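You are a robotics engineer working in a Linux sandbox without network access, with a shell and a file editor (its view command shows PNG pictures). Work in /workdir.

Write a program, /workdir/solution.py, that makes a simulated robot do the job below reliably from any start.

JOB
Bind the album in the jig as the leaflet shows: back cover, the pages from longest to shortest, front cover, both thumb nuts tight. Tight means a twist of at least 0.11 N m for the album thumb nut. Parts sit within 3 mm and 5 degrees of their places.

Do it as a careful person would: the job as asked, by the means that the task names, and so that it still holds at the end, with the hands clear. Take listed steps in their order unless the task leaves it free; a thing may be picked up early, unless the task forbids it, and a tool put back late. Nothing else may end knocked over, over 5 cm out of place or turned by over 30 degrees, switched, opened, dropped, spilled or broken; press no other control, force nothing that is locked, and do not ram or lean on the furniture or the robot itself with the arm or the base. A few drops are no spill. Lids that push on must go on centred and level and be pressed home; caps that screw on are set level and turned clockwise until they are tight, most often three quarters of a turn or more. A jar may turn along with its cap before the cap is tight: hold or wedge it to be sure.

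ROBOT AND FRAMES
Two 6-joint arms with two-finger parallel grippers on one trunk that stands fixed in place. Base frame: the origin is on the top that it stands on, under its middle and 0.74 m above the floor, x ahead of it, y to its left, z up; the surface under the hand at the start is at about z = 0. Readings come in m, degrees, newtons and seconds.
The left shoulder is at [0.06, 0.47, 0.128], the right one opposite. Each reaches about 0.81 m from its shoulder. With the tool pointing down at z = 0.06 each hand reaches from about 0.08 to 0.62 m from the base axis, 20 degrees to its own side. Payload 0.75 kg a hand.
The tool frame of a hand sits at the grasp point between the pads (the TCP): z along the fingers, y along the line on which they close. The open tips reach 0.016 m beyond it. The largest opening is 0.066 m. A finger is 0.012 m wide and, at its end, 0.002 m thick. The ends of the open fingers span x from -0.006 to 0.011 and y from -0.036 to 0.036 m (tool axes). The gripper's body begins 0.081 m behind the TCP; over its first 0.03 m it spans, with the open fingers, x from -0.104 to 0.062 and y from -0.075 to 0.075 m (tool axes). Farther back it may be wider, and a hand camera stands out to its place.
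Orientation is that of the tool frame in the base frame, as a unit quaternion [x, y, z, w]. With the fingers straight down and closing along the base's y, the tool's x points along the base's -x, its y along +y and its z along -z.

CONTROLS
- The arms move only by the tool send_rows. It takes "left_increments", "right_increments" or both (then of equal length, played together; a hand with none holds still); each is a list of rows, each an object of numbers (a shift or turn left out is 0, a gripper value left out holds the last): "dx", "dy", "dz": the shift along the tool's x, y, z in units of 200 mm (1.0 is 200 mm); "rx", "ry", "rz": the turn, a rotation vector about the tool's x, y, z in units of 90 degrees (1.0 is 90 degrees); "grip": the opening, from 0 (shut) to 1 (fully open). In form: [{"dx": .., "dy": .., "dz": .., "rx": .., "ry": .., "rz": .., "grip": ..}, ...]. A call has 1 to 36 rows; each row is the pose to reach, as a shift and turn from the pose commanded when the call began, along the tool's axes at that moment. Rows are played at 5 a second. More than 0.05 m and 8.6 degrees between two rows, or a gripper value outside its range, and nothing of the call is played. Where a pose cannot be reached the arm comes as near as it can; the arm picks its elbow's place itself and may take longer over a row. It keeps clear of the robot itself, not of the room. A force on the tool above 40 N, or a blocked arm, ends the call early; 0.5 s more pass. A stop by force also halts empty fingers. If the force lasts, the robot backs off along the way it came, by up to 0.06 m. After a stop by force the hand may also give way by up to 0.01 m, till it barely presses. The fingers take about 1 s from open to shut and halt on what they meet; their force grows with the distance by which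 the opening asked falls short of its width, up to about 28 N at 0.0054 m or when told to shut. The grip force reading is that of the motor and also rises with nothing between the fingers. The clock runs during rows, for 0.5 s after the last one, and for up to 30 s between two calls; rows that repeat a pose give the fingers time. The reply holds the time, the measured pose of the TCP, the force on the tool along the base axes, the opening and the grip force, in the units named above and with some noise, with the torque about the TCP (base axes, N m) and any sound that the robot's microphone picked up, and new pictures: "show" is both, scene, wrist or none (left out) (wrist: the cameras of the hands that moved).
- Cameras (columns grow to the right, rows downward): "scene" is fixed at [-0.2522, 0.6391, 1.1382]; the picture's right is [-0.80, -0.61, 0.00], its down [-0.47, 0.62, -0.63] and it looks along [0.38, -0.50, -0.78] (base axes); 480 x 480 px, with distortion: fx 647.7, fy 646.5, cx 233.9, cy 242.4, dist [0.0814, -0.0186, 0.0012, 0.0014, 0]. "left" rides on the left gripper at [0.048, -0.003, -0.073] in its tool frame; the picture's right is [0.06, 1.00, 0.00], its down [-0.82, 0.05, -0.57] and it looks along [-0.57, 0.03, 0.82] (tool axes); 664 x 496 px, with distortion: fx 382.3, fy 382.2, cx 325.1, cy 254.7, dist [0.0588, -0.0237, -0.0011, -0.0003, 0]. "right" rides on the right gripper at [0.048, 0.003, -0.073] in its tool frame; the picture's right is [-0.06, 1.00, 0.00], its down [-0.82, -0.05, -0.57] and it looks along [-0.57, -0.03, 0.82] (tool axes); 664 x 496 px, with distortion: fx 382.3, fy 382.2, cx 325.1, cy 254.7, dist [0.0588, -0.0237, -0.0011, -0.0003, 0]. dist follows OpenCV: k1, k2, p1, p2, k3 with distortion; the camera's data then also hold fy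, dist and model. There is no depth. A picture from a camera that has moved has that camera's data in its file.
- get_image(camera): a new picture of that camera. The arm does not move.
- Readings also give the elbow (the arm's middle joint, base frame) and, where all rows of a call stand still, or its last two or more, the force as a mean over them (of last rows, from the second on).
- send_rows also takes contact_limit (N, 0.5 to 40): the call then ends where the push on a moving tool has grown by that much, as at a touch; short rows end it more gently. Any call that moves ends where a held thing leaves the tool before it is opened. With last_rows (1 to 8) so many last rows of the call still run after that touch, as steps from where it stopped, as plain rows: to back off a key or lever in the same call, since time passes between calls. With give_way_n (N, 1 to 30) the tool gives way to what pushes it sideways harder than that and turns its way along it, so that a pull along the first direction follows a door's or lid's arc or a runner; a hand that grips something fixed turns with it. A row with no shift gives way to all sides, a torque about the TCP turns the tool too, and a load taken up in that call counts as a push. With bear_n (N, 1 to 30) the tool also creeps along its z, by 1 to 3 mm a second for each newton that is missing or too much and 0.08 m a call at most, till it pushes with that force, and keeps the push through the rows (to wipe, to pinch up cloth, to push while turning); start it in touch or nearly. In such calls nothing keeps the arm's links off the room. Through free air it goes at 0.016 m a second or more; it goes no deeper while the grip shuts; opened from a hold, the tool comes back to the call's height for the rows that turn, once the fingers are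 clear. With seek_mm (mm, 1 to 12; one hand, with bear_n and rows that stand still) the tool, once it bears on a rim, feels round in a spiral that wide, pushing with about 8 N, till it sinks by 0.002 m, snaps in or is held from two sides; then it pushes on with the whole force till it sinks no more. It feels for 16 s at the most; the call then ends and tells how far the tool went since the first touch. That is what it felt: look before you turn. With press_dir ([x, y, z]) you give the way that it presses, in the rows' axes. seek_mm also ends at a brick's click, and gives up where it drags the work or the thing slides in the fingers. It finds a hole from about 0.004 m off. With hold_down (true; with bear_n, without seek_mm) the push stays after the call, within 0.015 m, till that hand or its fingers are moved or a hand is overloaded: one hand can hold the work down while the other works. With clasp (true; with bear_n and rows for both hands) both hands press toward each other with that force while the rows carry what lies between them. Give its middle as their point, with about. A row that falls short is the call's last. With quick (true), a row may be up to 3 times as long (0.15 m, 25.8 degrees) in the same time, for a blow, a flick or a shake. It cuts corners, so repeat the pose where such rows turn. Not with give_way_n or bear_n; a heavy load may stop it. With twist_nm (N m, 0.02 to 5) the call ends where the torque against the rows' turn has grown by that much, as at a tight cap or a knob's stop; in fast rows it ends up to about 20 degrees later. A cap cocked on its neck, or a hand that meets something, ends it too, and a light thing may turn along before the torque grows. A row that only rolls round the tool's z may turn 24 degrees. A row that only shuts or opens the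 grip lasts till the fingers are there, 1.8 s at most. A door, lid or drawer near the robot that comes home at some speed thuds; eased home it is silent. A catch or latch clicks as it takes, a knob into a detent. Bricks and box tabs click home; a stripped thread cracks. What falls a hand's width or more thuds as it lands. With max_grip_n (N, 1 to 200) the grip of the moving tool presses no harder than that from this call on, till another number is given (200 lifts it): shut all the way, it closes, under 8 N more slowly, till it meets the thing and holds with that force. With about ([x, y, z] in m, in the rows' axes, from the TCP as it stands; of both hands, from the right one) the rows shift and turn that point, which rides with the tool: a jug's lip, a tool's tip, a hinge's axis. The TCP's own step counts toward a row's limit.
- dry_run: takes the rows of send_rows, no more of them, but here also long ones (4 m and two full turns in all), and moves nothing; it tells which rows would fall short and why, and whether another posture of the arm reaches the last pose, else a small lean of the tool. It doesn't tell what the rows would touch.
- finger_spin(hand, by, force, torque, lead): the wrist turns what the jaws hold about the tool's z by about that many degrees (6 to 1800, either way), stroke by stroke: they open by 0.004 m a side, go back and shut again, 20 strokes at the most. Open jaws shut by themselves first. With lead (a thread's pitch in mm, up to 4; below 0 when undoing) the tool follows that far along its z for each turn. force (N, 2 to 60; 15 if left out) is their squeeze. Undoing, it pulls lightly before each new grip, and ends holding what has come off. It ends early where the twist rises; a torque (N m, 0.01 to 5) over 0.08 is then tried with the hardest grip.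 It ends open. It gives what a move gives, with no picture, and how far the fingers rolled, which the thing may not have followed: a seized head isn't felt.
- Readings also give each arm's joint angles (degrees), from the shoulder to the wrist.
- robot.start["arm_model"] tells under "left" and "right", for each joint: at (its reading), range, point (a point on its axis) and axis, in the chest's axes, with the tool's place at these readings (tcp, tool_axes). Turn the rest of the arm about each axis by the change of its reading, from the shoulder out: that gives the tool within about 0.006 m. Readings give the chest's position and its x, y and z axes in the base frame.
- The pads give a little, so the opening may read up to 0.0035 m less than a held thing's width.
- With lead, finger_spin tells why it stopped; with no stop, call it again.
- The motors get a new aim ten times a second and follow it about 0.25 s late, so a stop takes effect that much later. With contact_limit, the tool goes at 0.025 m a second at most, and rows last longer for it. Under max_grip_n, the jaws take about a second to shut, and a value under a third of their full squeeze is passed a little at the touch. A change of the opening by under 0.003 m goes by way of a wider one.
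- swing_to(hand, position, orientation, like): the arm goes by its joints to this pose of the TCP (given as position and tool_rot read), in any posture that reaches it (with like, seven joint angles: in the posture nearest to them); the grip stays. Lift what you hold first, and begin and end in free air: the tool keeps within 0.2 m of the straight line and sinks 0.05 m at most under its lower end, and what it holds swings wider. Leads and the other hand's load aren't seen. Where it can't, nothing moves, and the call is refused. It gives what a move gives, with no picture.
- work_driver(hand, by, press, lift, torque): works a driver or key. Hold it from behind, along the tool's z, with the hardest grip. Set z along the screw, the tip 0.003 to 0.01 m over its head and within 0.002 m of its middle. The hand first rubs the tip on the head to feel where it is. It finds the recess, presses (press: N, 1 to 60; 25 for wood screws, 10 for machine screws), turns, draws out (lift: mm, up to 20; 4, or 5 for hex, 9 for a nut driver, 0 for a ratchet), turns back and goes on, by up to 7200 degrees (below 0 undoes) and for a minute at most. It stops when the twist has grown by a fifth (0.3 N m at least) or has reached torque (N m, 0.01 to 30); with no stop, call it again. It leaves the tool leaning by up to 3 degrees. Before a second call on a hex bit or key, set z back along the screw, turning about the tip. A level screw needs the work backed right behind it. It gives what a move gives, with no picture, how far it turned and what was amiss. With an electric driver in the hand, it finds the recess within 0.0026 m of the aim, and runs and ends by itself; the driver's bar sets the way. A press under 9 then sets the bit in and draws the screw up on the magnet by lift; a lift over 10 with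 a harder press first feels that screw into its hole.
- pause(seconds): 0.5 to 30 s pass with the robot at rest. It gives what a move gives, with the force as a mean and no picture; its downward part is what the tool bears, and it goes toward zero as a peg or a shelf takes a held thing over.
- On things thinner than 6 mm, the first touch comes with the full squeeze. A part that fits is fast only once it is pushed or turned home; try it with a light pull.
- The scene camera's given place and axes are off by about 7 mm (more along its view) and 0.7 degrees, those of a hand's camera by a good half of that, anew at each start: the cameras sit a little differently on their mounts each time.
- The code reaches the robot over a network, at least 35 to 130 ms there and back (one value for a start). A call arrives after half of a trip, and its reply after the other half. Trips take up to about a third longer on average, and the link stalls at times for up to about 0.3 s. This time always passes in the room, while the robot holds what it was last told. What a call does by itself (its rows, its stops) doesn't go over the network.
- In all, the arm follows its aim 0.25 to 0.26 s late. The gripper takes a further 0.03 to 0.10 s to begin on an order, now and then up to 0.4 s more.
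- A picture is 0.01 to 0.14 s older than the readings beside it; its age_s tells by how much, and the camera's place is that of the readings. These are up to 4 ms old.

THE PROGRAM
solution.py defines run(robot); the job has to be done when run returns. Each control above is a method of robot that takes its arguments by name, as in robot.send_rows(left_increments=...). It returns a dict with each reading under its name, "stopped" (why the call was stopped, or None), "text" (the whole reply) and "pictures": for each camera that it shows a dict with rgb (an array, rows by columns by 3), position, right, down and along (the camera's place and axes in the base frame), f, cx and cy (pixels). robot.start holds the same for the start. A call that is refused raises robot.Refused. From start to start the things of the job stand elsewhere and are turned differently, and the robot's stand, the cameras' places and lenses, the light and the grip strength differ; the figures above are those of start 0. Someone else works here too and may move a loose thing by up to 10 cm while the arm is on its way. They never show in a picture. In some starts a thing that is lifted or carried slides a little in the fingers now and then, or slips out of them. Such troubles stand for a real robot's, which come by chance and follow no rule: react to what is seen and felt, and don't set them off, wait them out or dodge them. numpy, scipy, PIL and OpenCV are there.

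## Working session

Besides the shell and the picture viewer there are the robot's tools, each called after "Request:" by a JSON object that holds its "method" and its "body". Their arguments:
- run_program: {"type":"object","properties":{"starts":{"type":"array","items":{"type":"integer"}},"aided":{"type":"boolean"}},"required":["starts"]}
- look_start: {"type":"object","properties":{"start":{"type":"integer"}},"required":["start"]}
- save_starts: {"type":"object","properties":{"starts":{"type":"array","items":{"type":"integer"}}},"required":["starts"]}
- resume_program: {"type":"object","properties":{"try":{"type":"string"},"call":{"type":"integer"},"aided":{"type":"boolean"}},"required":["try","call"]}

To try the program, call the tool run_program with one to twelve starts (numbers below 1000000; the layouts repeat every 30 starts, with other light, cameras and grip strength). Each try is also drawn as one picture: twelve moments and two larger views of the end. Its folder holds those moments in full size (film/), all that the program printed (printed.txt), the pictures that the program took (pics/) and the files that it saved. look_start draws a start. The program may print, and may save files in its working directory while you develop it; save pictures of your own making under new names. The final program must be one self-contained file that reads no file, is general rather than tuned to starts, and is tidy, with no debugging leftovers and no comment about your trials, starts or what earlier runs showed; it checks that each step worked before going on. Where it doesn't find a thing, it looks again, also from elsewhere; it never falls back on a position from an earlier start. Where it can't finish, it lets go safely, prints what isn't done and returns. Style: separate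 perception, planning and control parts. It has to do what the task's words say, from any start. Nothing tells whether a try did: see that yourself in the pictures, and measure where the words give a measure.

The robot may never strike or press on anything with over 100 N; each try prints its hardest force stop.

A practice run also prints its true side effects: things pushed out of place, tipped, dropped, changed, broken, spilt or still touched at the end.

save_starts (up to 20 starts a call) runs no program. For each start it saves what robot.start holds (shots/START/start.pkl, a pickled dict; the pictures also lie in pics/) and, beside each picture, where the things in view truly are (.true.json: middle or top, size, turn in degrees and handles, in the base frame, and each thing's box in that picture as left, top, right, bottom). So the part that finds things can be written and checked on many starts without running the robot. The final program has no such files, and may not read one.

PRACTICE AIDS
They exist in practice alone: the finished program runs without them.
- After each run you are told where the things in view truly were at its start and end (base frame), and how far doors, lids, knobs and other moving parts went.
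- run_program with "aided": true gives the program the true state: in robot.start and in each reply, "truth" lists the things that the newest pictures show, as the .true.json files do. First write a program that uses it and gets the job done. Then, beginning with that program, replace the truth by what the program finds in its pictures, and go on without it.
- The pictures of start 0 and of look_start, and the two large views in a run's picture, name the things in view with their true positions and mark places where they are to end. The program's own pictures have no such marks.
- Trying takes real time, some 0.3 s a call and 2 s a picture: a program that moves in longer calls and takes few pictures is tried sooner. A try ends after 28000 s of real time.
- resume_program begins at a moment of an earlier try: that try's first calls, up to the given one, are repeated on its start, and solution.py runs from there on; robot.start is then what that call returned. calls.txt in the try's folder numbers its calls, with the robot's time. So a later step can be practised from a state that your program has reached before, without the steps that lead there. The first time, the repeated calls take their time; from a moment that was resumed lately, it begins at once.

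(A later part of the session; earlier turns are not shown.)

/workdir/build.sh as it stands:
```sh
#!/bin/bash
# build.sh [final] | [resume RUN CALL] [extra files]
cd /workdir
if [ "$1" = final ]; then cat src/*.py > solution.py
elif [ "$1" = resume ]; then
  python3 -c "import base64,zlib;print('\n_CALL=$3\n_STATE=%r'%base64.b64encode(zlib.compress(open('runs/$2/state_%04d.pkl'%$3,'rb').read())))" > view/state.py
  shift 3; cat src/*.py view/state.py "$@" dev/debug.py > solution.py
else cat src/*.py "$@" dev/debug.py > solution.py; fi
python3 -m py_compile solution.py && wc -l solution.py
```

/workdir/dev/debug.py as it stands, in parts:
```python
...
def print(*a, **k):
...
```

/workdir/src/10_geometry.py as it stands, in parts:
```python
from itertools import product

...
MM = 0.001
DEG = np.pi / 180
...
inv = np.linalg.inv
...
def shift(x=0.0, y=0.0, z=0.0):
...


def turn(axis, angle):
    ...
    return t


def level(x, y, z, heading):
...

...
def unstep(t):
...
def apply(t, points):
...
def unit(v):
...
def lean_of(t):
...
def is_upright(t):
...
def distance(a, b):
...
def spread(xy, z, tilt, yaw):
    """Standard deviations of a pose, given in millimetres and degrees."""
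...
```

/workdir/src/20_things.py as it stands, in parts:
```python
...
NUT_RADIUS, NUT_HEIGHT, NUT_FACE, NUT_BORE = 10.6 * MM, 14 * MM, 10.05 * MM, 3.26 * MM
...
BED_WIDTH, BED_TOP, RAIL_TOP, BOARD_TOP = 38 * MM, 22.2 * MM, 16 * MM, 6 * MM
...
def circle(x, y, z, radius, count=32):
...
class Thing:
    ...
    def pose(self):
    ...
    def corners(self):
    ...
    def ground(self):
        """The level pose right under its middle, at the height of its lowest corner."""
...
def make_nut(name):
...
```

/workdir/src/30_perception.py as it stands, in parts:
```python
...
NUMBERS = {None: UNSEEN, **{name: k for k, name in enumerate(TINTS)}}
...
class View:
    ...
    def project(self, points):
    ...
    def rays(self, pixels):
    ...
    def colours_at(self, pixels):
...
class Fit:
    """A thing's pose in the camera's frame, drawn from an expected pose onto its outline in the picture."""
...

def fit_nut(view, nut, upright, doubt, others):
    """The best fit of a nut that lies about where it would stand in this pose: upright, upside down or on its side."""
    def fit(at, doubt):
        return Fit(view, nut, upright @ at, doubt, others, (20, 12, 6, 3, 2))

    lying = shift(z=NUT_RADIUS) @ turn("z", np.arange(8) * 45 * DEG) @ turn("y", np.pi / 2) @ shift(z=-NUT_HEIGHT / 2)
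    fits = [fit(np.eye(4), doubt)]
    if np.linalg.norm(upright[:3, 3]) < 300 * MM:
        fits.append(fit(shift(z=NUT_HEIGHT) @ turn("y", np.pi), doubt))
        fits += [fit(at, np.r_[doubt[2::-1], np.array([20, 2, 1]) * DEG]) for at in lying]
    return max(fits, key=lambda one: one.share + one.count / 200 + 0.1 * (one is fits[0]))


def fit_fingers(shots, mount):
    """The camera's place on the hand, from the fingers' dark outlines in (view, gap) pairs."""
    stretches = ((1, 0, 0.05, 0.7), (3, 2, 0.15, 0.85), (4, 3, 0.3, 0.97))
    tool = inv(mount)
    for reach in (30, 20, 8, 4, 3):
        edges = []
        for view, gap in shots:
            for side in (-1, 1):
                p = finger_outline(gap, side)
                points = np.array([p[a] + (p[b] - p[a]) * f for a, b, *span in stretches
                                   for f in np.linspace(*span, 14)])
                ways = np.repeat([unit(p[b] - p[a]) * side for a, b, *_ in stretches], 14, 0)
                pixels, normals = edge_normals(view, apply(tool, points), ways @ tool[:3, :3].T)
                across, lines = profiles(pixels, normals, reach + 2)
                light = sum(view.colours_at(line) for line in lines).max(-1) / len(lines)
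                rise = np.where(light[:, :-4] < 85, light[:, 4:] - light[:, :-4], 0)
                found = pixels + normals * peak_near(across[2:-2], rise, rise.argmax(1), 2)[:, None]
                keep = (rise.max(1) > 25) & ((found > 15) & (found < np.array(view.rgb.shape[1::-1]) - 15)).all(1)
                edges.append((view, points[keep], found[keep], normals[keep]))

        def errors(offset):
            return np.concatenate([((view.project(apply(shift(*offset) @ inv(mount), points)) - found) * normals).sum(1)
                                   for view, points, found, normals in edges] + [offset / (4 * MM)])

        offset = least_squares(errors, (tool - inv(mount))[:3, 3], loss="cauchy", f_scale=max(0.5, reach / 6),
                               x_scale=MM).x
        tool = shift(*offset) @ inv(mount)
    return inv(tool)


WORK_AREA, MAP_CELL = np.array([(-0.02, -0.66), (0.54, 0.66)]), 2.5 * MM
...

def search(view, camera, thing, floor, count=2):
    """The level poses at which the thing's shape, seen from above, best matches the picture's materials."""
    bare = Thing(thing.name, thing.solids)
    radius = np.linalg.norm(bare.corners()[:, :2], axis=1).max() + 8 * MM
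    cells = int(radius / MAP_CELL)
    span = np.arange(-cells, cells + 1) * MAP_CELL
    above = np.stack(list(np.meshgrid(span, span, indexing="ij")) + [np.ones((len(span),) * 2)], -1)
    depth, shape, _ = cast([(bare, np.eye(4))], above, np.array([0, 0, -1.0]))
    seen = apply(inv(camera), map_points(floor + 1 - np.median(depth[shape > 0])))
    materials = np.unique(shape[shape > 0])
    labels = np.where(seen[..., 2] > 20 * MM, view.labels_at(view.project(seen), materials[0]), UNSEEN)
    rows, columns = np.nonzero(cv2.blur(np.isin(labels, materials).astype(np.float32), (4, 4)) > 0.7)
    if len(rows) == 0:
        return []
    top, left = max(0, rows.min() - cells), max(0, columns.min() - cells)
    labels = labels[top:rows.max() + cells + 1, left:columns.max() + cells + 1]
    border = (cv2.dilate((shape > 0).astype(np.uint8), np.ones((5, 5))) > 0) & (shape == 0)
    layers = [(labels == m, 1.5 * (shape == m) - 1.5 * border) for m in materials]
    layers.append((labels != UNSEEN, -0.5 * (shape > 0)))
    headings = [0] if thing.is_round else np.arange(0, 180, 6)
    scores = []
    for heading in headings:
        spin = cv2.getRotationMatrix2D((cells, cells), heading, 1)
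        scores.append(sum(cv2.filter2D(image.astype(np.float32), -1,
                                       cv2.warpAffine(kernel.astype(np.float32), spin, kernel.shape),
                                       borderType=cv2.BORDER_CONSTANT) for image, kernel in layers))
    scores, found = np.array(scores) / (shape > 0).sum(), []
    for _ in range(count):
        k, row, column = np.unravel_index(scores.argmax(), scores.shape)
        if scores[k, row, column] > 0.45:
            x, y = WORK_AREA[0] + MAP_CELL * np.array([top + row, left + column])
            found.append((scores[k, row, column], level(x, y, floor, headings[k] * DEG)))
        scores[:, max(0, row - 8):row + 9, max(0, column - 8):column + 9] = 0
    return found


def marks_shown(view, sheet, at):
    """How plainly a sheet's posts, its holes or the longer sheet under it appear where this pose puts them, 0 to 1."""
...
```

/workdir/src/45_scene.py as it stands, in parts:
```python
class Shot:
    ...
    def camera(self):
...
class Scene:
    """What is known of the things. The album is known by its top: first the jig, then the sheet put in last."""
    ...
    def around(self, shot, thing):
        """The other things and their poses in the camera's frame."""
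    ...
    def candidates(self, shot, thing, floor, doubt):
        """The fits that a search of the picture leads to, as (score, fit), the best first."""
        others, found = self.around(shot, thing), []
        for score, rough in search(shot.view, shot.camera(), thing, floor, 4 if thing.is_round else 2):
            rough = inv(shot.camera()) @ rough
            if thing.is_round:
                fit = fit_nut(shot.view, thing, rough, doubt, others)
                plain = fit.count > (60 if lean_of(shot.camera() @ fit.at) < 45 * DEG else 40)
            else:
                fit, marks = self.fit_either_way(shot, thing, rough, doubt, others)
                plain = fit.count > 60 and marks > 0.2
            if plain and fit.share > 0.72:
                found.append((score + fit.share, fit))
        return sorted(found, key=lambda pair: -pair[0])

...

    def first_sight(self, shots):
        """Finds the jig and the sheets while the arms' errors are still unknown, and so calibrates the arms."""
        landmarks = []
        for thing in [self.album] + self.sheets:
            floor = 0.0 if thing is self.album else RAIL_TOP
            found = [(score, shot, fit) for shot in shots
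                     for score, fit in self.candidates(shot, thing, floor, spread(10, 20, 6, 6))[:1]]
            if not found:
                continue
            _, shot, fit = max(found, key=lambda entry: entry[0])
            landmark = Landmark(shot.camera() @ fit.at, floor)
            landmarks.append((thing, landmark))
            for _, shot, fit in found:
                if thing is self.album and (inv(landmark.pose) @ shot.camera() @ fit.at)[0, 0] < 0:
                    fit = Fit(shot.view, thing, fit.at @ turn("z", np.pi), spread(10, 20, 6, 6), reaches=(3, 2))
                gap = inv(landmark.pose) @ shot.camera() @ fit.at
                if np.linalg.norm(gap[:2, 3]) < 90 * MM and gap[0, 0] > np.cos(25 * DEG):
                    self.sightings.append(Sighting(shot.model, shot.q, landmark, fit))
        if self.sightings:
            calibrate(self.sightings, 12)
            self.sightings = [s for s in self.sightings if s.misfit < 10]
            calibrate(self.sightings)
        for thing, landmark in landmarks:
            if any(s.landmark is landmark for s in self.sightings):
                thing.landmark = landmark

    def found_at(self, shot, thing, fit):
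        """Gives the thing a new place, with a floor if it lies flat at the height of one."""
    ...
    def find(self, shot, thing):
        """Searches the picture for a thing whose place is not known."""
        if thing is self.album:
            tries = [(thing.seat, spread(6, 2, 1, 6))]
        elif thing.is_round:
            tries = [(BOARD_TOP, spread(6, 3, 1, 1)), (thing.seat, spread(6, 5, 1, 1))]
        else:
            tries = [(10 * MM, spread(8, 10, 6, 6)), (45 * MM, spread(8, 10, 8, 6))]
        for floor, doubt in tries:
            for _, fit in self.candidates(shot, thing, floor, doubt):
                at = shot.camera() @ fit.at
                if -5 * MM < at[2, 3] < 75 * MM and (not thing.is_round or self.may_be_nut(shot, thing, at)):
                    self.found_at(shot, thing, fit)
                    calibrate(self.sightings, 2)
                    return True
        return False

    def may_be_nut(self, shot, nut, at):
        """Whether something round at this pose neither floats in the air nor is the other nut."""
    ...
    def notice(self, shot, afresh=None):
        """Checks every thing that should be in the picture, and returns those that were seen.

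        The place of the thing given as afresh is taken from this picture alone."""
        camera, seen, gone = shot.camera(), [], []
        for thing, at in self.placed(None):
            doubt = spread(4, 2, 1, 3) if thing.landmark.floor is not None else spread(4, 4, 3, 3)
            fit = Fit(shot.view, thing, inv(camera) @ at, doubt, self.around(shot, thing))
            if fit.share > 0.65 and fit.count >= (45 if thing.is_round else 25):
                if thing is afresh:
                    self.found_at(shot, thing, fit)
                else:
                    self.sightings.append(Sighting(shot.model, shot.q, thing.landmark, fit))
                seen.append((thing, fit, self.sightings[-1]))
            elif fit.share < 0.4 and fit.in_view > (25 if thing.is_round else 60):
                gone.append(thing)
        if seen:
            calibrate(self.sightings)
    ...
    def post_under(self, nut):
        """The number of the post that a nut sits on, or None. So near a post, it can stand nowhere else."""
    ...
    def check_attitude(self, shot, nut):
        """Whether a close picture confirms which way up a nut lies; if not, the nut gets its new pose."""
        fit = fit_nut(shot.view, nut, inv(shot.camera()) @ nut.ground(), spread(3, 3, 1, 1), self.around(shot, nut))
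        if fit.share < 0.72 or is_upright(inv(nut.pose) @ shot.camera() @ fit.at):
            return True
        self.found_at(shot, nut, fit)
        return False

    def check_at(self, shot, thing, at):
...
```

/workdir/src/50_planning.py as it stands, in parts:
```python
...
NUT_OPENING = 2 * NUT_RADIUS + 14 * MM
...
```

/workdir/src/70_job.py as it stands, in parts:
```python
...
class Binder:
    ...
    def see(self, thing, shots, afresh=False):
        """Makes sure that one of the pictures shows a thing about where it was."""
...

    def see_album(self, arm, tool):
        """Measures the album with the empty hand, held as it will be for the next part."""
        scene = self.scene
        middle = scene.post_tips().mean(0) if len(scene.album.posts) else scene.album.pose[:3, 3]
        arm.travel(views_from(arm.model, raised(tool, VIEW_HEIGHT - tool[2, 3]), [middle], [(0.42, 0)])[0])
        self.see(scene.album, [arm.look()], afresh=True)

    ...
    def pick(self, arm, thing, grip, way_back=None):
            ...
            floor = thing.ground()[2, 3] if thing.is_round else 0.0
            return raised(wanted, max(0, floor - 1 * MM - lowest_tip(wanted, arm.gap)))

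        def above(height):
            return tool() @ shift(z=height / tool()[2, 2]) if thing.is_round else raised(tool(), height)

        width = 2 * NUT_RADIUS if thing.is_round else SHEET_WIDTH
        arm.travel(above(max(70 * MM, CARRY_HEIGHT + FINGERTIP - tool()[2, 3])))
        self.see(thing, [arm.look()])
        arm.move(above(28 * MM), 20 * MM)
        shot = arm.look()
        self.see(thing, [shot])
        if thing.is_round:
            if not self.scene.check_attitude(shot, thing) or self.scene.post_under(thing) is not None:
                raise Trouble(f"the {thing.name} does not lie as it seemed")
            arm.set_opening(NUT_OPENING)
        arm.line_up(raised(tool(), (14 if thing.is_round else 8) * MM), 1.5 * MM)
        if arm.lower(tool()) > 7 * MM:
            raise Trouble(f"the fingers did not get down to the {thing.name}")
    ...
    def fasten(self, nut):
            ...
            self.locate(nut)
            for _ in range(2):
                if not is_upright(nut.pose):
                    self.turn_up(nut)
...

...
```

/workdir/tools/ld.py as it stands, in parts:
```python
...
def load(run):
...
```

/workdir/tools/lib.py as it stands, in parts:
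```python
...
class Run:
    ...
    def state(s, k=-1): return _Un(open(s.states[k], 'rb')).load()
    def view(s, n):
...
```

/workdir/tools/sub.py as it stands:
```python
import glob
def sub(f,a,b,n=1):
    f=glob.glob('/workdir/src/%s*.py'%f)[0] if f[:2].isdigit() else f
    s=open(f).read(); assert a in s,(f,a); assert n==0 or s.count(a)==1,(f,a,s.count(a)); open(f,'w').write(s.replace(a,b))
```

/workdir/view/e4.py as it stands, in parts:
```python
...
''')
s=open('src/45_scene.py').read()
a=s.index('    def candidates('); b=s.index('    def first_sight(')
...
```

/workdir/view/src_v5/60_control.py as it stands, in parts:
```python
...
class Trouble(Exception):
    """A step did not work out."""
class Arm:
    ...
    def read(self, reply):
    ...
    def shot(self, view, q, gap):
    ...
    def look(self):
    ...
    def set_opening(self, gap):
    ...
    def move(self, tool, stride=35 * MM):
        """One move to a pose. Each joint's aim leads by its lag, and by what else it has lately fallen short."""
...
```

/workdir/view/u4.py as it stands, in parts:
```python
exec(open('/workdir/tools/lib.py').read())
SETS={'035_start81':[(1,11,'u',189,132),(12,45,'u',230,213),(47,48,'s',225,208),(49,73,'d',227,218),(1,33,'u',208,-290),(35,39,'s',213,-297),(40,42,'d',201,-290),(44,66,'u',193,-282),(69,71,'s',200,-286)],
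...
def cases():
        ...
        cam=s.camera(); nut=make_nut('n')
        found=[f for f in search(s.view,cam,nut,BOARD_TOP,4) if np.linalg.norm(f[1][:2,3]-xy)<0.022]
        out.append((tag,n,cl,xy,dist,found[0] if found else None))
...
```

```bash
cd /workdir && python3 - <<'EOF'
exec(open('/workdir/tools/sub.py').read())
sub('30','''def search(view, camera, thing, floor, count=2):
''','''def search_nuts(view, camera, floor):
    """Upright poses at the patches of brass that are about as large as a nut on this floor; the likeliest four."""
    brass = cv2.morphologyEx((view.labels == NUMBERS["gold"]).astype(np.uint8), cv2.MORPH_CLOSE, np.ones((5, 5)))
    _, _, boxes, middles = cv2.connectedComponentsWithStats(brass)
    found = []
    for (*_, width, height, area), ray in zip(boxes[1:], view.rays(middles[1:]) @ camera[:3, :3].T):
        depth = (floor + NUT_HEIGHT * 0.6 - camera[2, 3]) / min(ray[2], -0.1)
        x, y, _ = camera[:3, 3] + depth * ray
        size = area * (depth / view.lens[0, 0]) ** 2 / (np.pi * NUT_RADIUS ** 2)
        compact = area / max(width, height) ** 2
        if 0.35 < size < 2.5 and compact > 0.3 and (np.clip((x, y), *WORK_AREA) == (x, y)).all():
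            found.append((compact - abs(np.log(size)) / 2, level(x, y, floor, 0)))
    return sorted(found, key=lambda pair: -pair[0])[:4]


def search(view, camera, thing, floor):
''')
sub('30','''    """The level poses at which the thing's shape, seen from above, best matches the picture's materials."""
''','''    """The two level poses at which the thing's shape, seen from above, best matches the picture's materials."""
''')
sub('30','''    headings = [0] if thing.is_round else np.arange(0, 180, 6)
    scores = []
''','''    headings, scores = np.arange(0, 180, 6), []
''')
sub('30','for _ in range(count):\n        k, row','for _ in range(2):\n        k, row')
sub('45','''        others, found = self.around(shot, thing), []
        for score, rough in search(shot.view, shot.camera(), thing, floor, 4 if thing.is_round else 2):
            rough = inv(shot.camera()) @ rough
''','''        others, camera, found = self.around(shot, thing), shot.camera(), []
        places = search_nuts(shot.view, camera, floor) if thing.is_round else search(shot.view, camera, thing, floor)
        for score, rough in places:
            rough = inv(camera) @ rough
''')
sub('45','lean_of(shot.camera() @ fit.at) < 45 * DEG else 40','lean_of(camera @ fit.at) < 45 * DEG else 40')
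EOF
sed -i 's/search(s.view,cam,nut,BOARD_TOP,4)/search_nuts(s.view,cam,BOARD_TOP)/' view/u4.py; time python3 view/u4.py
```

```text
u 43 no candidate [('81', 9), ('26', 41), ('26', 70)]
s 74 no candidate []
d 74 no candidate [('t3', 83), ('26', 62), ('26', 80)]
real	0m29.747s
user	0m27.936s
sys	0m2.231s
```

```bash
cd /workdir && cat > view/u5.py <<'EOF'
exec(open('/workdir/view/u4.py').read().split("if __name__")[0])
def bore(view,at):
    out=[]
    for z,sg in ((NUT_HEIGHT,-1),(0,1)):
        if unit(apply(at,(0,0,z)))@at[:3,2]*sg>0.25:
            l=[np.median(view.colours_at(view.project(apply(at,circle(0,0,z,r*MM,16)))[None]).mean(-1)) for r in (1.7,5.3)]
            out.append(l[0]/l[1])
    return out[0] if out else np.nan
out=[]
for tag,n,cl,xy,s,b,dist in cases():
    cam=s.camera(); nut=make_nut('n')
    found=[f for f in search_nuts(s.view,cam,BOARD_TOP) if np.linalg.norm(f[1][:2,3]-xy)<0.022]
    if not found: continue
    up=inv(cam)@found[0][1]; d=spread(6,3,1,1)
    lying = shift(z=NUT_RADIUS) @ turn("z", np.arange(8) * 45 * DEG) @ turn("y", np.pi / 2) @ shift(z=-NUT_HEIGHT / 2)
    hyp=[(np.eye(4),d),(shift(z=NUT_HEIGHT) @ turn("y", np.pi),d)]+[(at,np.r_[d[2::-1], np.array([20, 2, 1]) * DEG]) for at in lying]
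    rows=[]
    for at,dd in hyp:
        f=Fit(s.view,nut,up@at,dd,[],(20,12,6,3,2)); w=cam@f.at
        rows.append((f.share,f.count,f.in_view,apply(w,nut.corners())[:,2].min()/MM,bore(s.view,f.at),np.linalg.norm(apply(w,(0,0,0.007))[:2]-xy)/MM,np.arctan2(w[1,2],w[0,2])/DEG))
    out.append((tag,n,cl,dist,np.array(rows)))
pickle.dump(out,open('view/nuthyp.pkl','wb'))
EOF
time python3 view/u5.py; cat > view/u6.py <<'EOF'
import pickle,numpy as np
np.set_printoptions(linewidth=200,suppress=True,precision=2)
O=pickle.load(open('/workdir/view/nuthyp.pkl','rb'))
for c in 'uds':
    print(c)
    for tag,n,cl,dist,R in [o for o in O if o[2]==c][::4]:
        k=2+np.argmax(R[2:,0]+R[2:,1]/200)
        print(tag[-2:],n,round(dist*1000),'|',*['%.2f %3d z%3.0f b%.2f |'%(R[j,0],R[j,1],R[j,3],R[j,4]) for j in (0,1,k)], round(R[k,6]))
EOF
python3 view/u6.py
```

```text
u
81 1 280 | 0.85  82 z  7 b0.17 | 0.50  46 z  4 b0.46 | 0.78  35 z  5 bnan | 14
81 12 209 | 0.85  87 z  7 b0.26 | 0.59  51 z  3 b0.50 | 0.79  42 z  1 bnan | 113
81 25 288 | 0.88  86 z  9 b0.31 | 0.41  40 z  6 b0.67 | 0.61  64 z  4 b1.02 | -14
81 45 163 | 0.84  81 z  6 b0.23 | 0.70  56 z  4 b0.53 | 0.88  64 z  3 b0.95 | -40
t3 6 295 | 0.86  83 z  5 b0.24 | 0.53  50 z  5 b0.43 | 0.84  38 z  5 bnan | -24
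t3 19 217 | 0.95  94 z  5 b0.20 | 0.52  49 z  5 b0.20 | 0.65  59 z  6 b1.02 | -138
t3 60 274 | 0.84  81 z  6 b0.15 | 0.49  44 z  5 b0.26 | 0.80  36 z  4 bnan | -58
26 6 293 | 0.86  83 z  6 b0.23 | 0.43  41 z  6 b0.52 | 0.68  30 z  6 bnan | -154
26 19 162 | 0.93  97 z  6 b0.42 | 0.70  57 z 11 b0.43 | 0.73  70 z  5 b1.13 | -52
26 61 244 | 0.80  56 z  9 b0.40 | 0.79  38 z  2 b0.41 | 0.85  29 z  5 bnan | -26
d
81 40 237 | 0.48  48 z  2 b0.33 | 0.78  76 z  9 b0.29 | 0.60  65 z  2 b1.00 | 63
81 50 168 | 0.56  57 z-11 b0.27 | 0.76  76 z  5 b0.27 | 0.62  68 z  1 b1.13 | 139
81 54 219 | 0.65  52 z  0 b0.43 | 0.83  57 z  5 b0.43 | 0.72  68 z  3 b0.85 | -88
81 62 287 | 0.53  52 z  6 b0.39 | 0.63  62 z  8 b0.31 | 0.72  77 z  4 b1.24 | 14
t3 32 259 | 0.54  53 z  6 b0.57 | 0.69  68 z  8 b0.27 | 0.73  77 z  3 b0.80 | 79
t3 36 184 | 0.61  63 z  6 b0.47 | 0.94 103 z  7 b0.22 | 0.74  64 z  4 b1.03 | 131
t3 40 249 | 0.65  62 z  1 b0.52 | 0.69  62 z  9 b0.52 | 0.74  71 z  2 b0.82 | 121
t3 44 224 | 0.47  47 z  2 b0.50 | 0.74  73 z  6 b0.31 | 0.81  39 z  1 bnan | 146
t3 63 254 | 0.55  54 z  6 b0.57 | 0.72  71 z  6 b0.25 | 0.69  74 z  2 b0.85 | 79
t3 67 186 | 0.60  65 z  6 b0.51 | 0.92 102 z  7 b0.24 | 0.68  66 z  4 b1.14 | 30
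t3 71 224 | 0.39  39 z -2 b0.39 | 0.67  66 z 10 b0.25 | 0.58  58 z  3 b0.98 | 113
t3 75 255 | 0.54  53 z  5 b0.57 | 0.70  69 z  6 b0.28 | 0.65  70 z  3 b0.86 | 82
t3 79 176 | 0.70  57 z  6 b0.48 | 1.00  84 z  6 b0.29 | 0.81  74 z  2 b1.05 | -4
t3 90 283 | 0.62  60 z  7 b0.51 | 0.79  76 z  5 b0.40 | 0.89  41 z  3 bnan | 164
26 56 221 | 0.67  68 z -2 b0.36 | 0.70  70 z  7 b0.36 | 0.70  74 z  1 b0.68 | 86
26 60 212 | 0.51  52 z -2 b0.29 | 0.68  68 z  8 b0.27 | 0.59  65 z  2 b0.99 | 39
26 79 212 | 0.51  52 z -1 b0.30 | 0.71  71 z  8 b0.28 | 0.65  71 z  1 b0.83 | -145
26 102 223 | 0.45  45 z -1 b0.38 | 0.75  74 z  6 b0.40 | 0.61  67 z  1 b1.04 | -148
s
81 35 213 | 0.52  45 z  5 b1.81 | 0.47  44 z -1 b1.32 | 0.84  81 z  6 b1.02 | 135
81 39 160 | 0.39  32 z  4 b1.79 | 0.34  31 z  2 b1.59 | 0.93  50 z  7 bnan | 134
81 70 172 | 0.75  68 z 10 b1.56 | 0.78  74 z 12 b1.36 | 0.94  96 z  7 b0.36 | 135
t3 15 143 | 0.71  50 z  9 b1.01 | 0.79  64 z 12 b1.22 | 0.88  80 z  7 b0.48 | -179
t3 24 181 | 0.72  63 z  9 b1.10 | 0.76  65 z 13 b1.29 | 0.87  90 z  7 b0.44 | -134
t3 95 220 | 0.64  52 z  5 b1.17 | 0.65  51 z  6 b0.95 | 0.86  68 z  8 b0.94 | 45
26 13 223 | 0.43  41 z  2 b1.61 | 0.47  45 z  0 b1.34 | 0.70  35 z  3 bnan | -69
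26 21 218 | 0.59  58 z  6 b1.67 | 0.52  51 z  3 b1.22 | 0.74  77 z  7 b1.19 | 44
26 25 168 | 0.55  45 z  3 b1.40 | 0.49  41 z  9 b1.29 | 0.85  40 z  6 bnan | 44
26 29 248 | 0.56  46 z  3 b1.41 | 0.33  31 z  4 b1.27 | 0.93  26 z  5 bnan | 44
26 37 285 | 0.45  39 z  4 b1.41 | 0.53  51 z  6 b1.26 | 0.98  44 z  2 bnan | 50
26 51 165 | 0.51  44 z  3 b1.59 | 0.49  43 z 10 b1.36 | 0.83  40 z  7 bnan | 44
26 84 252 | 0.41  35 z  5 b1.44 | 0.42  40 z  6 b1.22 | 0.83  39 z  4 bnan | 136
26 88 223 | 0.51  47 z  5 b1.45 | 0.43  42 z  5 b1.16 | 0.73  35 z  7 b1.22 | 134
26 92 223 | 0.54  49 z  3 b1.27 | 0.56  54 z  3 b1.29 | 0.88  95 z  7 b0.80 | 135
26 96 224 | 0.52  47 z  3 b1.19 | 0.59  56 z  3 b1.45 | 0.86  93 z  6 b0.82 | 134
26 100 172 | 0.48  39 z  2 b1.79 | 0.50  45 z  8 b1.39 | 0.88  28 z  8 bnan | 133
26 109 137 | 0.66  53 z 10 b1.01 | 0.68  63 z 12 b1.14 | 0.86  85 z  7 b0.55 | 176
26 113 182 | 0.70  62 z 10 b1.18 | 0.77  66 z 12 b1.31 | 0.90  89 z  7 b0.41 | 176
real	2m27.431s
user	2m22.418s
sys	0m2.208s
```

```bash
cd /workdir && cat > view/u6.py <<'EOF'
import pickle,numpy as np
from collections import Counter
O=pickle.load(open('/workdir/view/nuthyp.pkl','rb'))
for bonus,dk,lo,far in ((0.1,0.62,0.62,0.3),(0.0,0.62,0.62,0.3),(0.03,0.62,0.62,0.3),(0.03,0.62,0.66,0.3),(0.03,0.7,0.62,0.3),(0.03,0.62,0.62,1)):
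    C=Counter(); bad=[]
    for tag,n,cl,dist,R in O:
        dark=R[:,4]<dk; sc=R[:,0]+R[:,1]/200+0.5*dark; sc[0]+=bonus
        if dist>far: sc[1:]=-9
        k=sc.argmax(); got='uds'[min(k,2)]
        ok=R[k,0]>(lo if dark[k] else 0.72) and R[k,1]>(25 if k>1 else 55) and R[k,3]>-4
        C[cl+(got if ok else '-')]+=1
        if ok and got!=cl: bad.append((tag[-2:],n,cl,got,round(dist*1000)))
    print(bonus,dk,lo,far,sorted(C.items()),bad)
for tag,n,cl,dist,R in O:
    if cl=='s':
        k=2+np.argmax((R[:,0]+R[:,1]/200+0.5*(R[:,4]<0.62))[2:]); print('%s/%d:%d'%(tag[-2:],n,R[k,6]),end=' ')
EOF
python3 view/u6.py
```

```text
0.1 0.62 0.62 0.3 [('d-', 3), ('dd', 60), ('du', 8), ('s-', 12), ('ss', 62), ('u-', 2), ('uu', 38)] [('81', 65, 'd', 'u', 210), ('t3', 35, 'd', 'u', 248), ('t3', 40, 'd', 'u', 249), ('t3', 78, 'd', 'u', 248), ('26', 56, 'd', 'u', 221), ('26', 59, 'd', 'u', 213), ('26', 78, 'd', 'u', 212), ('26', 82, 'd', 'u', 216)]
0.0 0.62 0.62 0.3 [('d-', 1), ('dd', 64), ('du', 6), ('s-', 12), ('ss', 62), ('u-', 2), ('uu', 38)] [('81', 65, 'd', 'u', 210), ('t3', 35, 'd', 'u', 248), ('t3', 78, 'd', 'u', 248), ('26', 59, 'd', 'u', 213), ('26', 78, 'd', 'u', 212), ('26', 82, 'd', 'u', 216)]
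0.03 0.62 0.62 0.3 [('d-', 2), ('dd', 63), ('du', 6), ('s-', 12), ('ss', 62), ('u-', 2), ('uu', 38)] [('81', 65, 'd', 'u', 210), ('t3', 35, 'd', 'u', 248), ('t3', 78, 'd', 'u', 248), ('26', 59, 'd', 'u', 213), ('26', 78, 'd', 'u', 212), ('26', 82, 'd', 'u', 216)]
0.03 0.62 0.66 0.3 [('d-', 9), ('dd', 58), ('du', 4), ('s-', 12), ('ss', 62), ('u-', 2), ('uu', 38)] [('81', 65, 'd', 'u', 210), ('26', 59, 'd', 'u', 213), ('26', 78, 'd', 'u', 212), ('26', 82, 'd', 'u', 216)]
0.03 0.7 0.62 0.3 [('d-', 2), ('dd', 62), ('ds', 1), ('du', 6), ('s-', 12), ('ss', 62), ('u-', 2), ('uu', 38)] [('81', 65, 'd', 'u', 210), ('t3', 35, 'd', 'u', 248), ('t3', 78, 'd', 'u', 248), ('26', 56, 'd', 's', 221), ('26', 59, 'd', 'u', 213), ('26', 78, 'd', 'u', 212), ('26', 82, 'd', 'u', 216)]
0.03 0.62 0.62 1 [('d-', 2), ('dd', 63), ('du', 6), ('s-', 12), ('ss', 62), ('u-', 2), ('uu', 38)] [('81', 65, 'd', 'u', 210), ('t3', 35, 'd', 'u', 248), ('t3', 78, 'd', 'u', 248), ('26', 59, 'd', 'u', 213), ('26', 78, 'd', 'u', 212), ('26', 82, 'd', 'u', 216)]
81/35:134 81/36:134 81/37:135 81/38:134 81/39:134 81/47:44 81/48:45 81/69:135 81/70:135 81/71:134 t3/13:-177 t3/14:-179 t3/15:-178 t3/21:-132 t3/22:-138 t3/23:-133 t3/24:-133 t3/25:-133 t3/30:-179 t3/31:174 t3/95:45 t3/96:45 t3/97:45 26/12:135 26/13:-68 26/14:134 26/15:134 26/16:134 26/21:44 26/22:44 26/23:44 26/24:18 26/25:44 26/26:45 26/27:44 26/28:44 26/29:44 26/30:44 26/31:44 26/33:42 26/37:50 26/48:44 26/49:-132 26/50:44 26/51:44 26/52:44 26/53:44 26/54:44 26/84:136 26/85:104 26/86:133 26/87:136 26/88:134 26/89:133 26/90:137 26/91:134 26/92:134 26/93:133 26/94:133 26/95:135 26/96:134 26/97:134 26/98:133 26/99:-42 26/100:133 26/106:172 26/107:176 26/108:176 26/109:176 26/110:174 26/111:176 26/112:176 26/113:175 26/114:176 
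```

```bash
cd /workdir && python3 - <<'EOF'
exec(open('/workdir/tools/sub.py').read())
s=open('src/30_perception.py').read()
a=s.index('def fit_nut('); z=s.index('def fit_fingers(')
s=s[:a]+'''def bore_is_dark(view, at):
    """Whether a nut in this pose shows a face, and the picture has a dark spot in the middle of that."""
    facing = unit(at[:3, 3]) @ at[:3, 2]
    rings = np.array([circle(0, 0, NUT_HEIGHT * (facing < 0), share * NUT_BORE, 16) for share in (0.5, 1.6)])
    bore, face = np.median(view.colours_at(view.project(apply(at, rings))).mean(-1), 1)
    return abs(facing) > 0.25 and bore < 0.62 * face


def fit_nut(view, nut, upright, doubt, others):
    """Fits a nut that lies about where it would stand in this pose: upright, upside down or on its side.

    Returns the best fit, or None if that is not convincing."""
    sides = shift(z=NUT_RADIUS) @ turn("z", np.arange(8) * 45 * DEG) @ turn("y", np.pi / 2) @ shift(z=-NUT_HEIGHT / 2)
    guesses = [(np.eye(4), doubt, 55)]
    if np.linalg.norm(upright[:3, 3]) < 300 * MM:
        guesses.append((shift(z=NUT_HEIGHT) @ turn("y", np.pi), doubt, 55))
        guesses += [(at, np.r_[doubt[2::-1], np.array([20, 2, 1]) * DEG], 25) for at in sides]
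    ranked = []
    for at, doubt, least in guesses:
        fit = Fit(view, nut, upright @ at, doubt, others, (20, 12, 6, 3, 2))
        dark = bore_is_dark(view, fit.at)
        plain = fit.count > least and fit.share > (0.64 if dark else 0.72)
        ranked.append((fit.share + fit.count / 200 + dark / 2, fit if plain else None))
    return max(ranked, key=lambda pair: pair[0])[1]


'''+s[z:]
open('src/30_perception.py','w').write(s)
s=open('src/45_scene.py').read()
a=s.index('        for score, rough in places:'); z=s.index('    def first_sight(')
s=s[:a]+'''        fitter = fit_nut if thing.is_round else partial(self.fit_either_way, camera)
        for score, rough in places:
            fit = fitter(shot.view, thing, inv(camera) @ rough, doubt, others)
            if fit:
                found.append((score + fit.share, fit))
        return sorted(found, key=lambda pair: -pair[0])

    def fit_either_way(self, camera, view, thing, rough, doubt, others):
        """Fits a long thing this or the other way round; None unless it is plain how it lies."""
        def lies_as_before(at):
            play = spread(120, 20, 15, 40) if thing is self.album else spread(10, 20, 15, 8)
            return thing.pose is not None and (abs(unstep(inv(thing.pose) @ camera @ at)) < play).all()

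        fits = [Fit(view, thing, rough @ turn("z", flip), doubt, others, (20, 12, 6, 3, 2))
                for flip in ((0, np.pi) if thing in self.sheets else (0,))]
        if len(fits) == 2:
            shown = [(marks_shown(view, thing, fit.at) + lies_as_before(fit.at) / 3) * fit.share for fit in fits]
            fits = [fits[np.argmax(shown)]] if np.ptp(shown) > 0.2 else []
        return next((fit for fit in fits if fit.count > 60 and fit.share > 0.72), None)

'''+s[z:]
open('src/45_scene.py','w').write(s)
sub('10','from itertools import product','from functools import partial\nfrom itertools import product')
sub('45','''                if -5 * MM < at[2, 3] < 75 * MM and (not thing.is_round or self.may_be_nut(shot, thing, at)):
''','''                if -5 * MM < at[2, 3] < 75 * MM and (not thing.is_round or self.may_be_nut(shot, thing, at)):
''')
sub('45','fit.count >= (45 if thing.is_round else 25):\n                if thing is afresh','fit.count >= (45 if thing.is_round and is_upright(at) else 25):\n                if thing is afresh')
sub('45','''        """Whether a close picture confirms which way up a nut lies; if not, the nut gets its new pose."""
        fit = fit_nut(shot.view, nut, inv(shot.camera()) @ nut.ground(), spread(3, 3, 1, 1), self.around(shot, nut))
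        if fit.share < 0.72 or is_upright(inv(nut.pose) @ shot.camera() @ fit.at):
            return True
        self.found_at(shot, nut, fit)
        return False
''','''        """False if a close picture shows that a nut's axis points another way; the nut then gets its new pose."""
        fit = fit_nut(shot.view, nut, inv(shot.camera()) @ nut.ground(), spread(5, 3, 1, 1), self.around(shot, nut))
        if not fit or (inv(nut.pose) @ shot.camera() @ fit.at)[2, 2] > np.cos(15 * DEG):
            return True
        self.found_at(shot, nut, fit)
        return False
''')
sub('70','''        self.see(thing, [arm.look()])
        arm.move(above(28 * MM), 20 * MM)
        shot = arm.look()
        self.see(thing, [shot])
        if thing.is_round:
            if not self.scene.check_attitude(shot, thing) or self.scene.post_under(thing) is not None:
                raise Trouble(f"the {thing.name} does not lie as it seemed")
            arm.set_opening(NUT_OPENING)
''','''        self.see_loose(arm, thing)
        arm.move(above(28 * MM), 20 * MM)
        self.see_loose(arm, thing)
        if thing.is_round:
            arm.set_opening(NUT_OPENING)
''')
sub('70','''    def see_album(self, arm, tool):
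''','''    def see_loose(self, arm, thing):
        """Makes sure that a part that is to be picked up lies as it seemed to."""
        shot = arm.look()
        if thing.is_round and not self.scene.check_attitude(shot, thing):
            raise Trouble(f"the {thing.name} lies another way than it seemed")
        self.see(thing, [shot])
        if thing.is_round and self.scene.post_under(thing) is not None:
            raise Trouble(f"the {thing.name} is on a post already")

    def see_album(self, arm, tool):
''')
EOF
sed -n '/def candidates/,/def fit_either/p' src/45_scene.py
cat > view/u7.py <<'EOF'
# survey regression on recorded runs
exec(open('/workdir/tools/lib.py').read())
for tag in sys.argv[1:]:
    r=Run(tag); b=r.state(0); old=b.scene; t0=time.process_time()
    sc=Scene()
    for m in b.models.values(): m.errors=m.errors*0
    shots=[r.shot(n,b) for n in range(1,11)]
    sc.first_sight(shots); t1=time.process_time()
    for th in sc.things: any(th.landmark or sc.find(s,th) for s in shots)
    print(tag,'cpu %.0f+%.0f'%(t1-t0,time.process_time()-t1),'missing',[t.name for t in sc.things if not t.landmark],'was missing',[t.name for t in old.things if not t.landmark],
          [(n.landmark and (np.round(n.pose[:3,3]/MM).astype(int).tolist(),round(n.pose[2,2],1),round(min(distance(n.pose,o.pose) for o in old.nuts if o.landmark)/MM))) for n in sc.nuts])
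EOF
(python3 view/u7.py 033_start7{1,2,3,4,5,6,7} 035_start81 > view/o1.txt 2>&1 & python3 view/u7.py 033_start8{0,1,2,3,4} 035_start3 035_start26 032_start65 > view/o2.txt 2>&1; wait); cat view/o1.txt view/o2.txt | sed 's/np.float64//g'
```

```text
    def candidates(self, shot, thing, floor, doubt):
        """The fits that a search of the picture leads to, as (score, fit), the best first."""
        others, camera, found = self.around(shot, thing), shot.camera(), []
        places = search_nuts(shot.view, camera, floor) if thing.is_round else search(shot.view, camera, thing, floor)
        fitter = fit_nut if thing.is_round else partial(self.fit_either_way, camera)
        for score, rough in places:
            fit = fitter(shot.view, thing, inv(camera) @ rough, doubt, others)
            if fit:
                found.append((score + fit.share, fit))
        return sorted(found, key=lambda pair: -pair[0])

    def fit_either_way(self, camera, view, thing, rough, doubt, others):
033_start71 cpu 14+2 missing [] was missing [] [([276, -294, 7], (1.0), 2), ([266, 143, 7], (1.0), 3)]
033_start72 cpu 15+1 missing [] was missing [] [([192, -235, 9], (1.0), 1), ([196, 196, 7], (1.0), 2)]
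033_start73 cpu 16+0 missing [] was missing [] [([215, -222, 12], (1.0), 1), ([219, 165, 10], (1.0), 7)]
033_start74 cpu 18+1 missing [] was missing [] [([161, -251, 6], (1.0), 1), ([191, 218, 4], (1.0), 3)]
033_start75 cpu 14+0 missing [] was missing [] [([230, -283, 9], (1.0), 1), ([213, 157, 7], (1.0), 2)]
033_start76 cpu 16+1 missing [] was missing [] [([230, -240, 10], (1.0), 2), ([204, 214, 8], (1.0), 3)]
033_start77 cpu 17+1 missing [] was missing [] [([179, -242, 7], (1.0), 1), ([183, 193, 7], (1.0), 2)]
035_start81 cpu 18+1 missing [] was missing ['second thumb nut'] [([209, -293, 8], (1.0), 424), ([195, 130, 6], (1.0), 3)]
033_start80 cpu 16+1 missing [] was missing [] [([182, -222, 8], (1.0), 2), ([169, 216, 6], (1.0), 4)]
Traceback (most recent call last):
  File "/workdir/view/u7.py", line 11, in <module>
    [(n.landmark and (np.round(n.pose[:3,3]/MM).astype(int).tolist(),round(n.pose[2,2],1),round(min(distance(n.pose,o.pose) for o in old.nuts if o.landmark)/MM))) for n in sc.nuts])
                                                                                                ~~~^^^^^^^^^^^^^^^^^^^^^^^^^^^^^^^^^^^^^^^^^^^^^^^^^^^^^^^^^
ValueError: min() iterable argument is empty
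```

```bash
cd /workdir && sed -i 's/for o in old.nuts if o.landmark)/for o in old.nuts+[n] if o.landmark)/' view/u7.py && (python3 view/u7.py 033_start8{1,2,3} 032_start65 > view/o1.txt 2>&1 & python3 view/u7.py 033_start84 035_start3 035_start26 032_start68 > view/o2.txt 2>&1; wait); cat view/o1.txt view/o2.txt | sed 's/np.float64//g'; ./build.sh dev/topple.py
```

```text
033_start81 cpu 19+1 missing [] was missing ['first thumb nut', 'second thumb nut'] [([208, -293, 8], (1.0), 0), ([196, 130, 5], (1.0), 0)]
033_start82 cpu 19+1 missing [] was missing [] [([154, -275, 8], (1.0), 0), ([130, 140, 9], (1.0), 0)]
033_start83 cpu 16+0 missing [] was missing [] [([251, -272, 8], (1.0), 0), ([239, 205, 6], (1.0), 0)]
032_start65 cpu 18+2 missing [] was missing [] [([208, -231, 6], (1.0), 0), ([213, 171, 9], (1.0), 0)]
033_start84 cpu 20+2 missing [] was missing [] [([150, -180, 9], (1.0), 0), ([176, 181, 8], (1.0), 0)]
035_start3 cpu 20+1 missing [] was missing [] [([202, -123, 10], (1.0), 0), ([210, 276, 12], (1.0), 0)]
035_start26 cpu 18+5 missing ['yellow page'] was missing ['yellow page'] [([266, -146, 6], (1.0), 0), ([238, 293, 5], (1.0), 0)]
032_start68 cpu 18+1 missing [] was missing [] [([282, -241, 6], (1.0), 0), ([243, 167, 9], (1.0), 0)]
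1986 solution.py
```

Request:
{"method": "run_program", "body": {"starts": [3,26,85]}}

```text
start 3: the program ran to its end; ended at 796 s after 404 calls; force stops 0; side effects: none; picture: runs/036_start3/film.png
truly, at the start (base frame, m): binding jig middle [0.266, 0.134, 0.013], turned 0.0 degrees; album back cover middle [0.329, 0.249, 0.034], turned 0.0 degrees; album page middle [0.315, -0.241, 0.018], turned -3.0 degrees; album page middle [0.323, -0.089, 0.018], turned -3.0 degrees; album page middle [0.327, 0.477, 0.018], turned 0.0 degrees; album page middle [0.311, -0.317, 0.018], turned -3.0 degrees; album page middle [0.319, -0.165, 0.018], turned -3.0 degrees; album page middle [0.328, 0.325, 0.018], turned 0.0 degrees; album front cover middle [0.328, 0.401, 0.018], turned 0.0 degrees; album thumb nut middle [0.206, 0.287, 0.013], turned -90.0 degrees; album thumb nut middle [0.199, -0.121, 0.013], turned -93.0 degrees; first album board middle [0.303, 0.363, 0.008], turned -90.0 degrees; second album board middle [0.292, -0.202, 0.008], turned -93.0 degrees; album leaflet middle [0.581, 0.08, 0.133], turned -89.0 degrees
truly, at the end (base frame, m): binding jig middle [0.266, 0.134, 0.013], turned 0.0 degrees; album back cover middle [0.343, 0.258, 0.035], turned 16.0 degrees; album page middle [0.315, -0.238, 0.018], turned -3.0 degrees; album page middle [0.323, -0.086, 0.018], turned -3.0 degrees; album page middle [0.33, 0.477, 0.018], turned 1.0 degrees; album page middle [0.311, -0.313, 0.018], turned -3.0 degrees; album page middle [0.319, -0.162, 0.018], turned -3.0 degrees; album page middle [0.333, 0.325, 0.018], turned 1.0 degrees; album front cover middle [0.331, 0.401, 0.018], turned 1.0 degrees; album thumb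 nut middle [0.209, 0.277, 0.013], turned -83.0 degrees; album thumb nut middle [0.201, -0.122, 0.013], turned -163.0 degrees; first album board middle [0.307, 0.363, 0.008], turned -89.0 degrees; second album board middle [0.292, -0.198, 0.008], turned -93.0 degrees
the first thumb nut is not seen where it was
the first thumb nut has moved

start 26: the program ran to its end; ended at 783 s after 393 calls; force stops 0; side effects: none; picture: runs/036_start26/film.png
truly, at the start (base frame, m): binding jig middle [0.335, 0.07, 0.013], turned -90.0 degrees; album back cover middle [0.346, 0.244, 0.034], turned -5.0 degrees; album page middle [0.39, -0.251, 0.018], turned 4.0 degrees; album page middle [0.379, -0.099, 0.018], turned 4.0 degrees; album page middle [0.367, 0.471, 0.018], turned -5.0 degrees; album page middle [0.395, -0.327, 0.018], turned 4.0 degrees; album page middle [0.385, -0.175, 0.018], turned 4.0 degrees; album page middle [0.353, 0.32, 0.018], turned -5.0 degrees; album front cover middle [0.36, 0.396, 0.018], turned -5.0 degrees; album thumb nut middle [0.228, 0.293, 0.013], turned -95.0 degrees; album thumb nut middle [0.26, -0.145, 0.013], turned -86.0 degrees; second album board middle [0.362, -0.215, 0.008], turned -86.0 degrees; first album board middle [0.332, 0.36, 0.008], turned -95.0 degrees; album leaflet middle [0.615, 0.082, 0.133], turned -92.0 degrees
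truly, at the end (base frame, m): binding jig middle [0.335, 0.07, 0.013], turned -90.0 degrees; album back cover middle [0.354, 0.237, 0.034], turned 3.0 degrees; album page middle [0.389, -0.251, 0.018], turned 4.0 degrees; album page middle [0.379, -0.099, 0.018], turned 4.0 degrees; album page middle [0.368, 0.469, 0.018], turned -5.0 degrees; album page middle [0.395, -0.327, 0.018], turned 4.0 degrees; album page middle [0.384, -0.175, 0.018], turned 4.0 degrees; album page middle [0.355, 0.317, 0.018], turned -5.0 degrees; album front cover middle [0.362, 0.393, 0.018], turned -5.0 degrees; album thumb nut middle [0.231, 0.29, 0.013], turned -98.0 degrees; album thumb nut middle [0.263, -0.145, 0.013], turned 133.0 degrees; first album board middle [0.334, 0.357, 0.008], turned -95.0 degrees; second album board middle [0.362, -0.215, 0.008], turned -86.0 degrees
the first thumb nut lies another way than it seemed
the first thumb nut lies another way than it seemed

start 85: the program ran to its end; ended at 724 s after 363 calls; force stops 0; side effects: none; picture: runs/036_start85/film.png
truly, at the start (base frame, m): binding jig middle [0.285, -0.03, 0.013], turned -90.0 degrees; album back cover middle [0.311, 0.129, 0.034], turned 2.0 degrees; album page middle [0.314, -0.355, 0.018], turned 9.0 degrees; album page middle [0.29, -0.205, 0.018], turned 9.0 degrees; album page middle [0.304, 0.357, 0.018], turned 2.0 degrees; album page middle [0.326, -0.43, 0.018], turned 9.0 degrees; album page middle [0.302, -0.28, 0.018], turned 9.0 degrees; album page middle [0.309, 0.205, 0.018], turned 2.0 degrees; album front cover middle [0.306, 0.281, 0.018], turned 2.0 degrees; album thumb nut middle [0.199, 0.183, 0.013], turned -71.0 degrees; album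 thumb nut middle [0.175, -0.262, 0.013], turned -81.0 degrees; second album board middle [0.283, -0.322, 0.008], turned -81.0 degrees; first album board middle [0.282, 0.243, 0.008], turned -88.0 degrees; album leaflet middle [0.571, -0.036, 0.133], turned -90.0 degrees
truly, at the end (base frame, m): binding jig middle [0.285, -0.03, 0.013], turned -90.0 degrees; album back cover middle [0.31, 0.136, 0.035], turned 22.0 degrees; album page middle [0.311, -0.358, 0.018], turned 10.0 degrees; album page middle [0.285, -0.209, 0.018], turned 10.0 degrees; album page middle [0.304, 0.357, 0.018], turned 2.0 degrees; album page middle [0.324, -0.433, 0.018], turned 10.0 degrees; album page middle [0.298, -0.284, 0.018], turned 10.0 degrees; album page middle [0.309, 0.205, 0.018], turned 2.0 degrees; album front cover middle [0.306, 0.281, 0.018], turned 2.0 degrees; album thumb nut middle [0.201, 0.18, 0.013], turned 26.0 degrees; album thumb nut middle [0.155, -0.258, 0.013], turned 44.0 degrees; second album board middle [0.28, -0.325, 0.008], turned -80.0 degrees; first album board middle [0.283, 0.242, 0.008], turned -88.0 degrees
```

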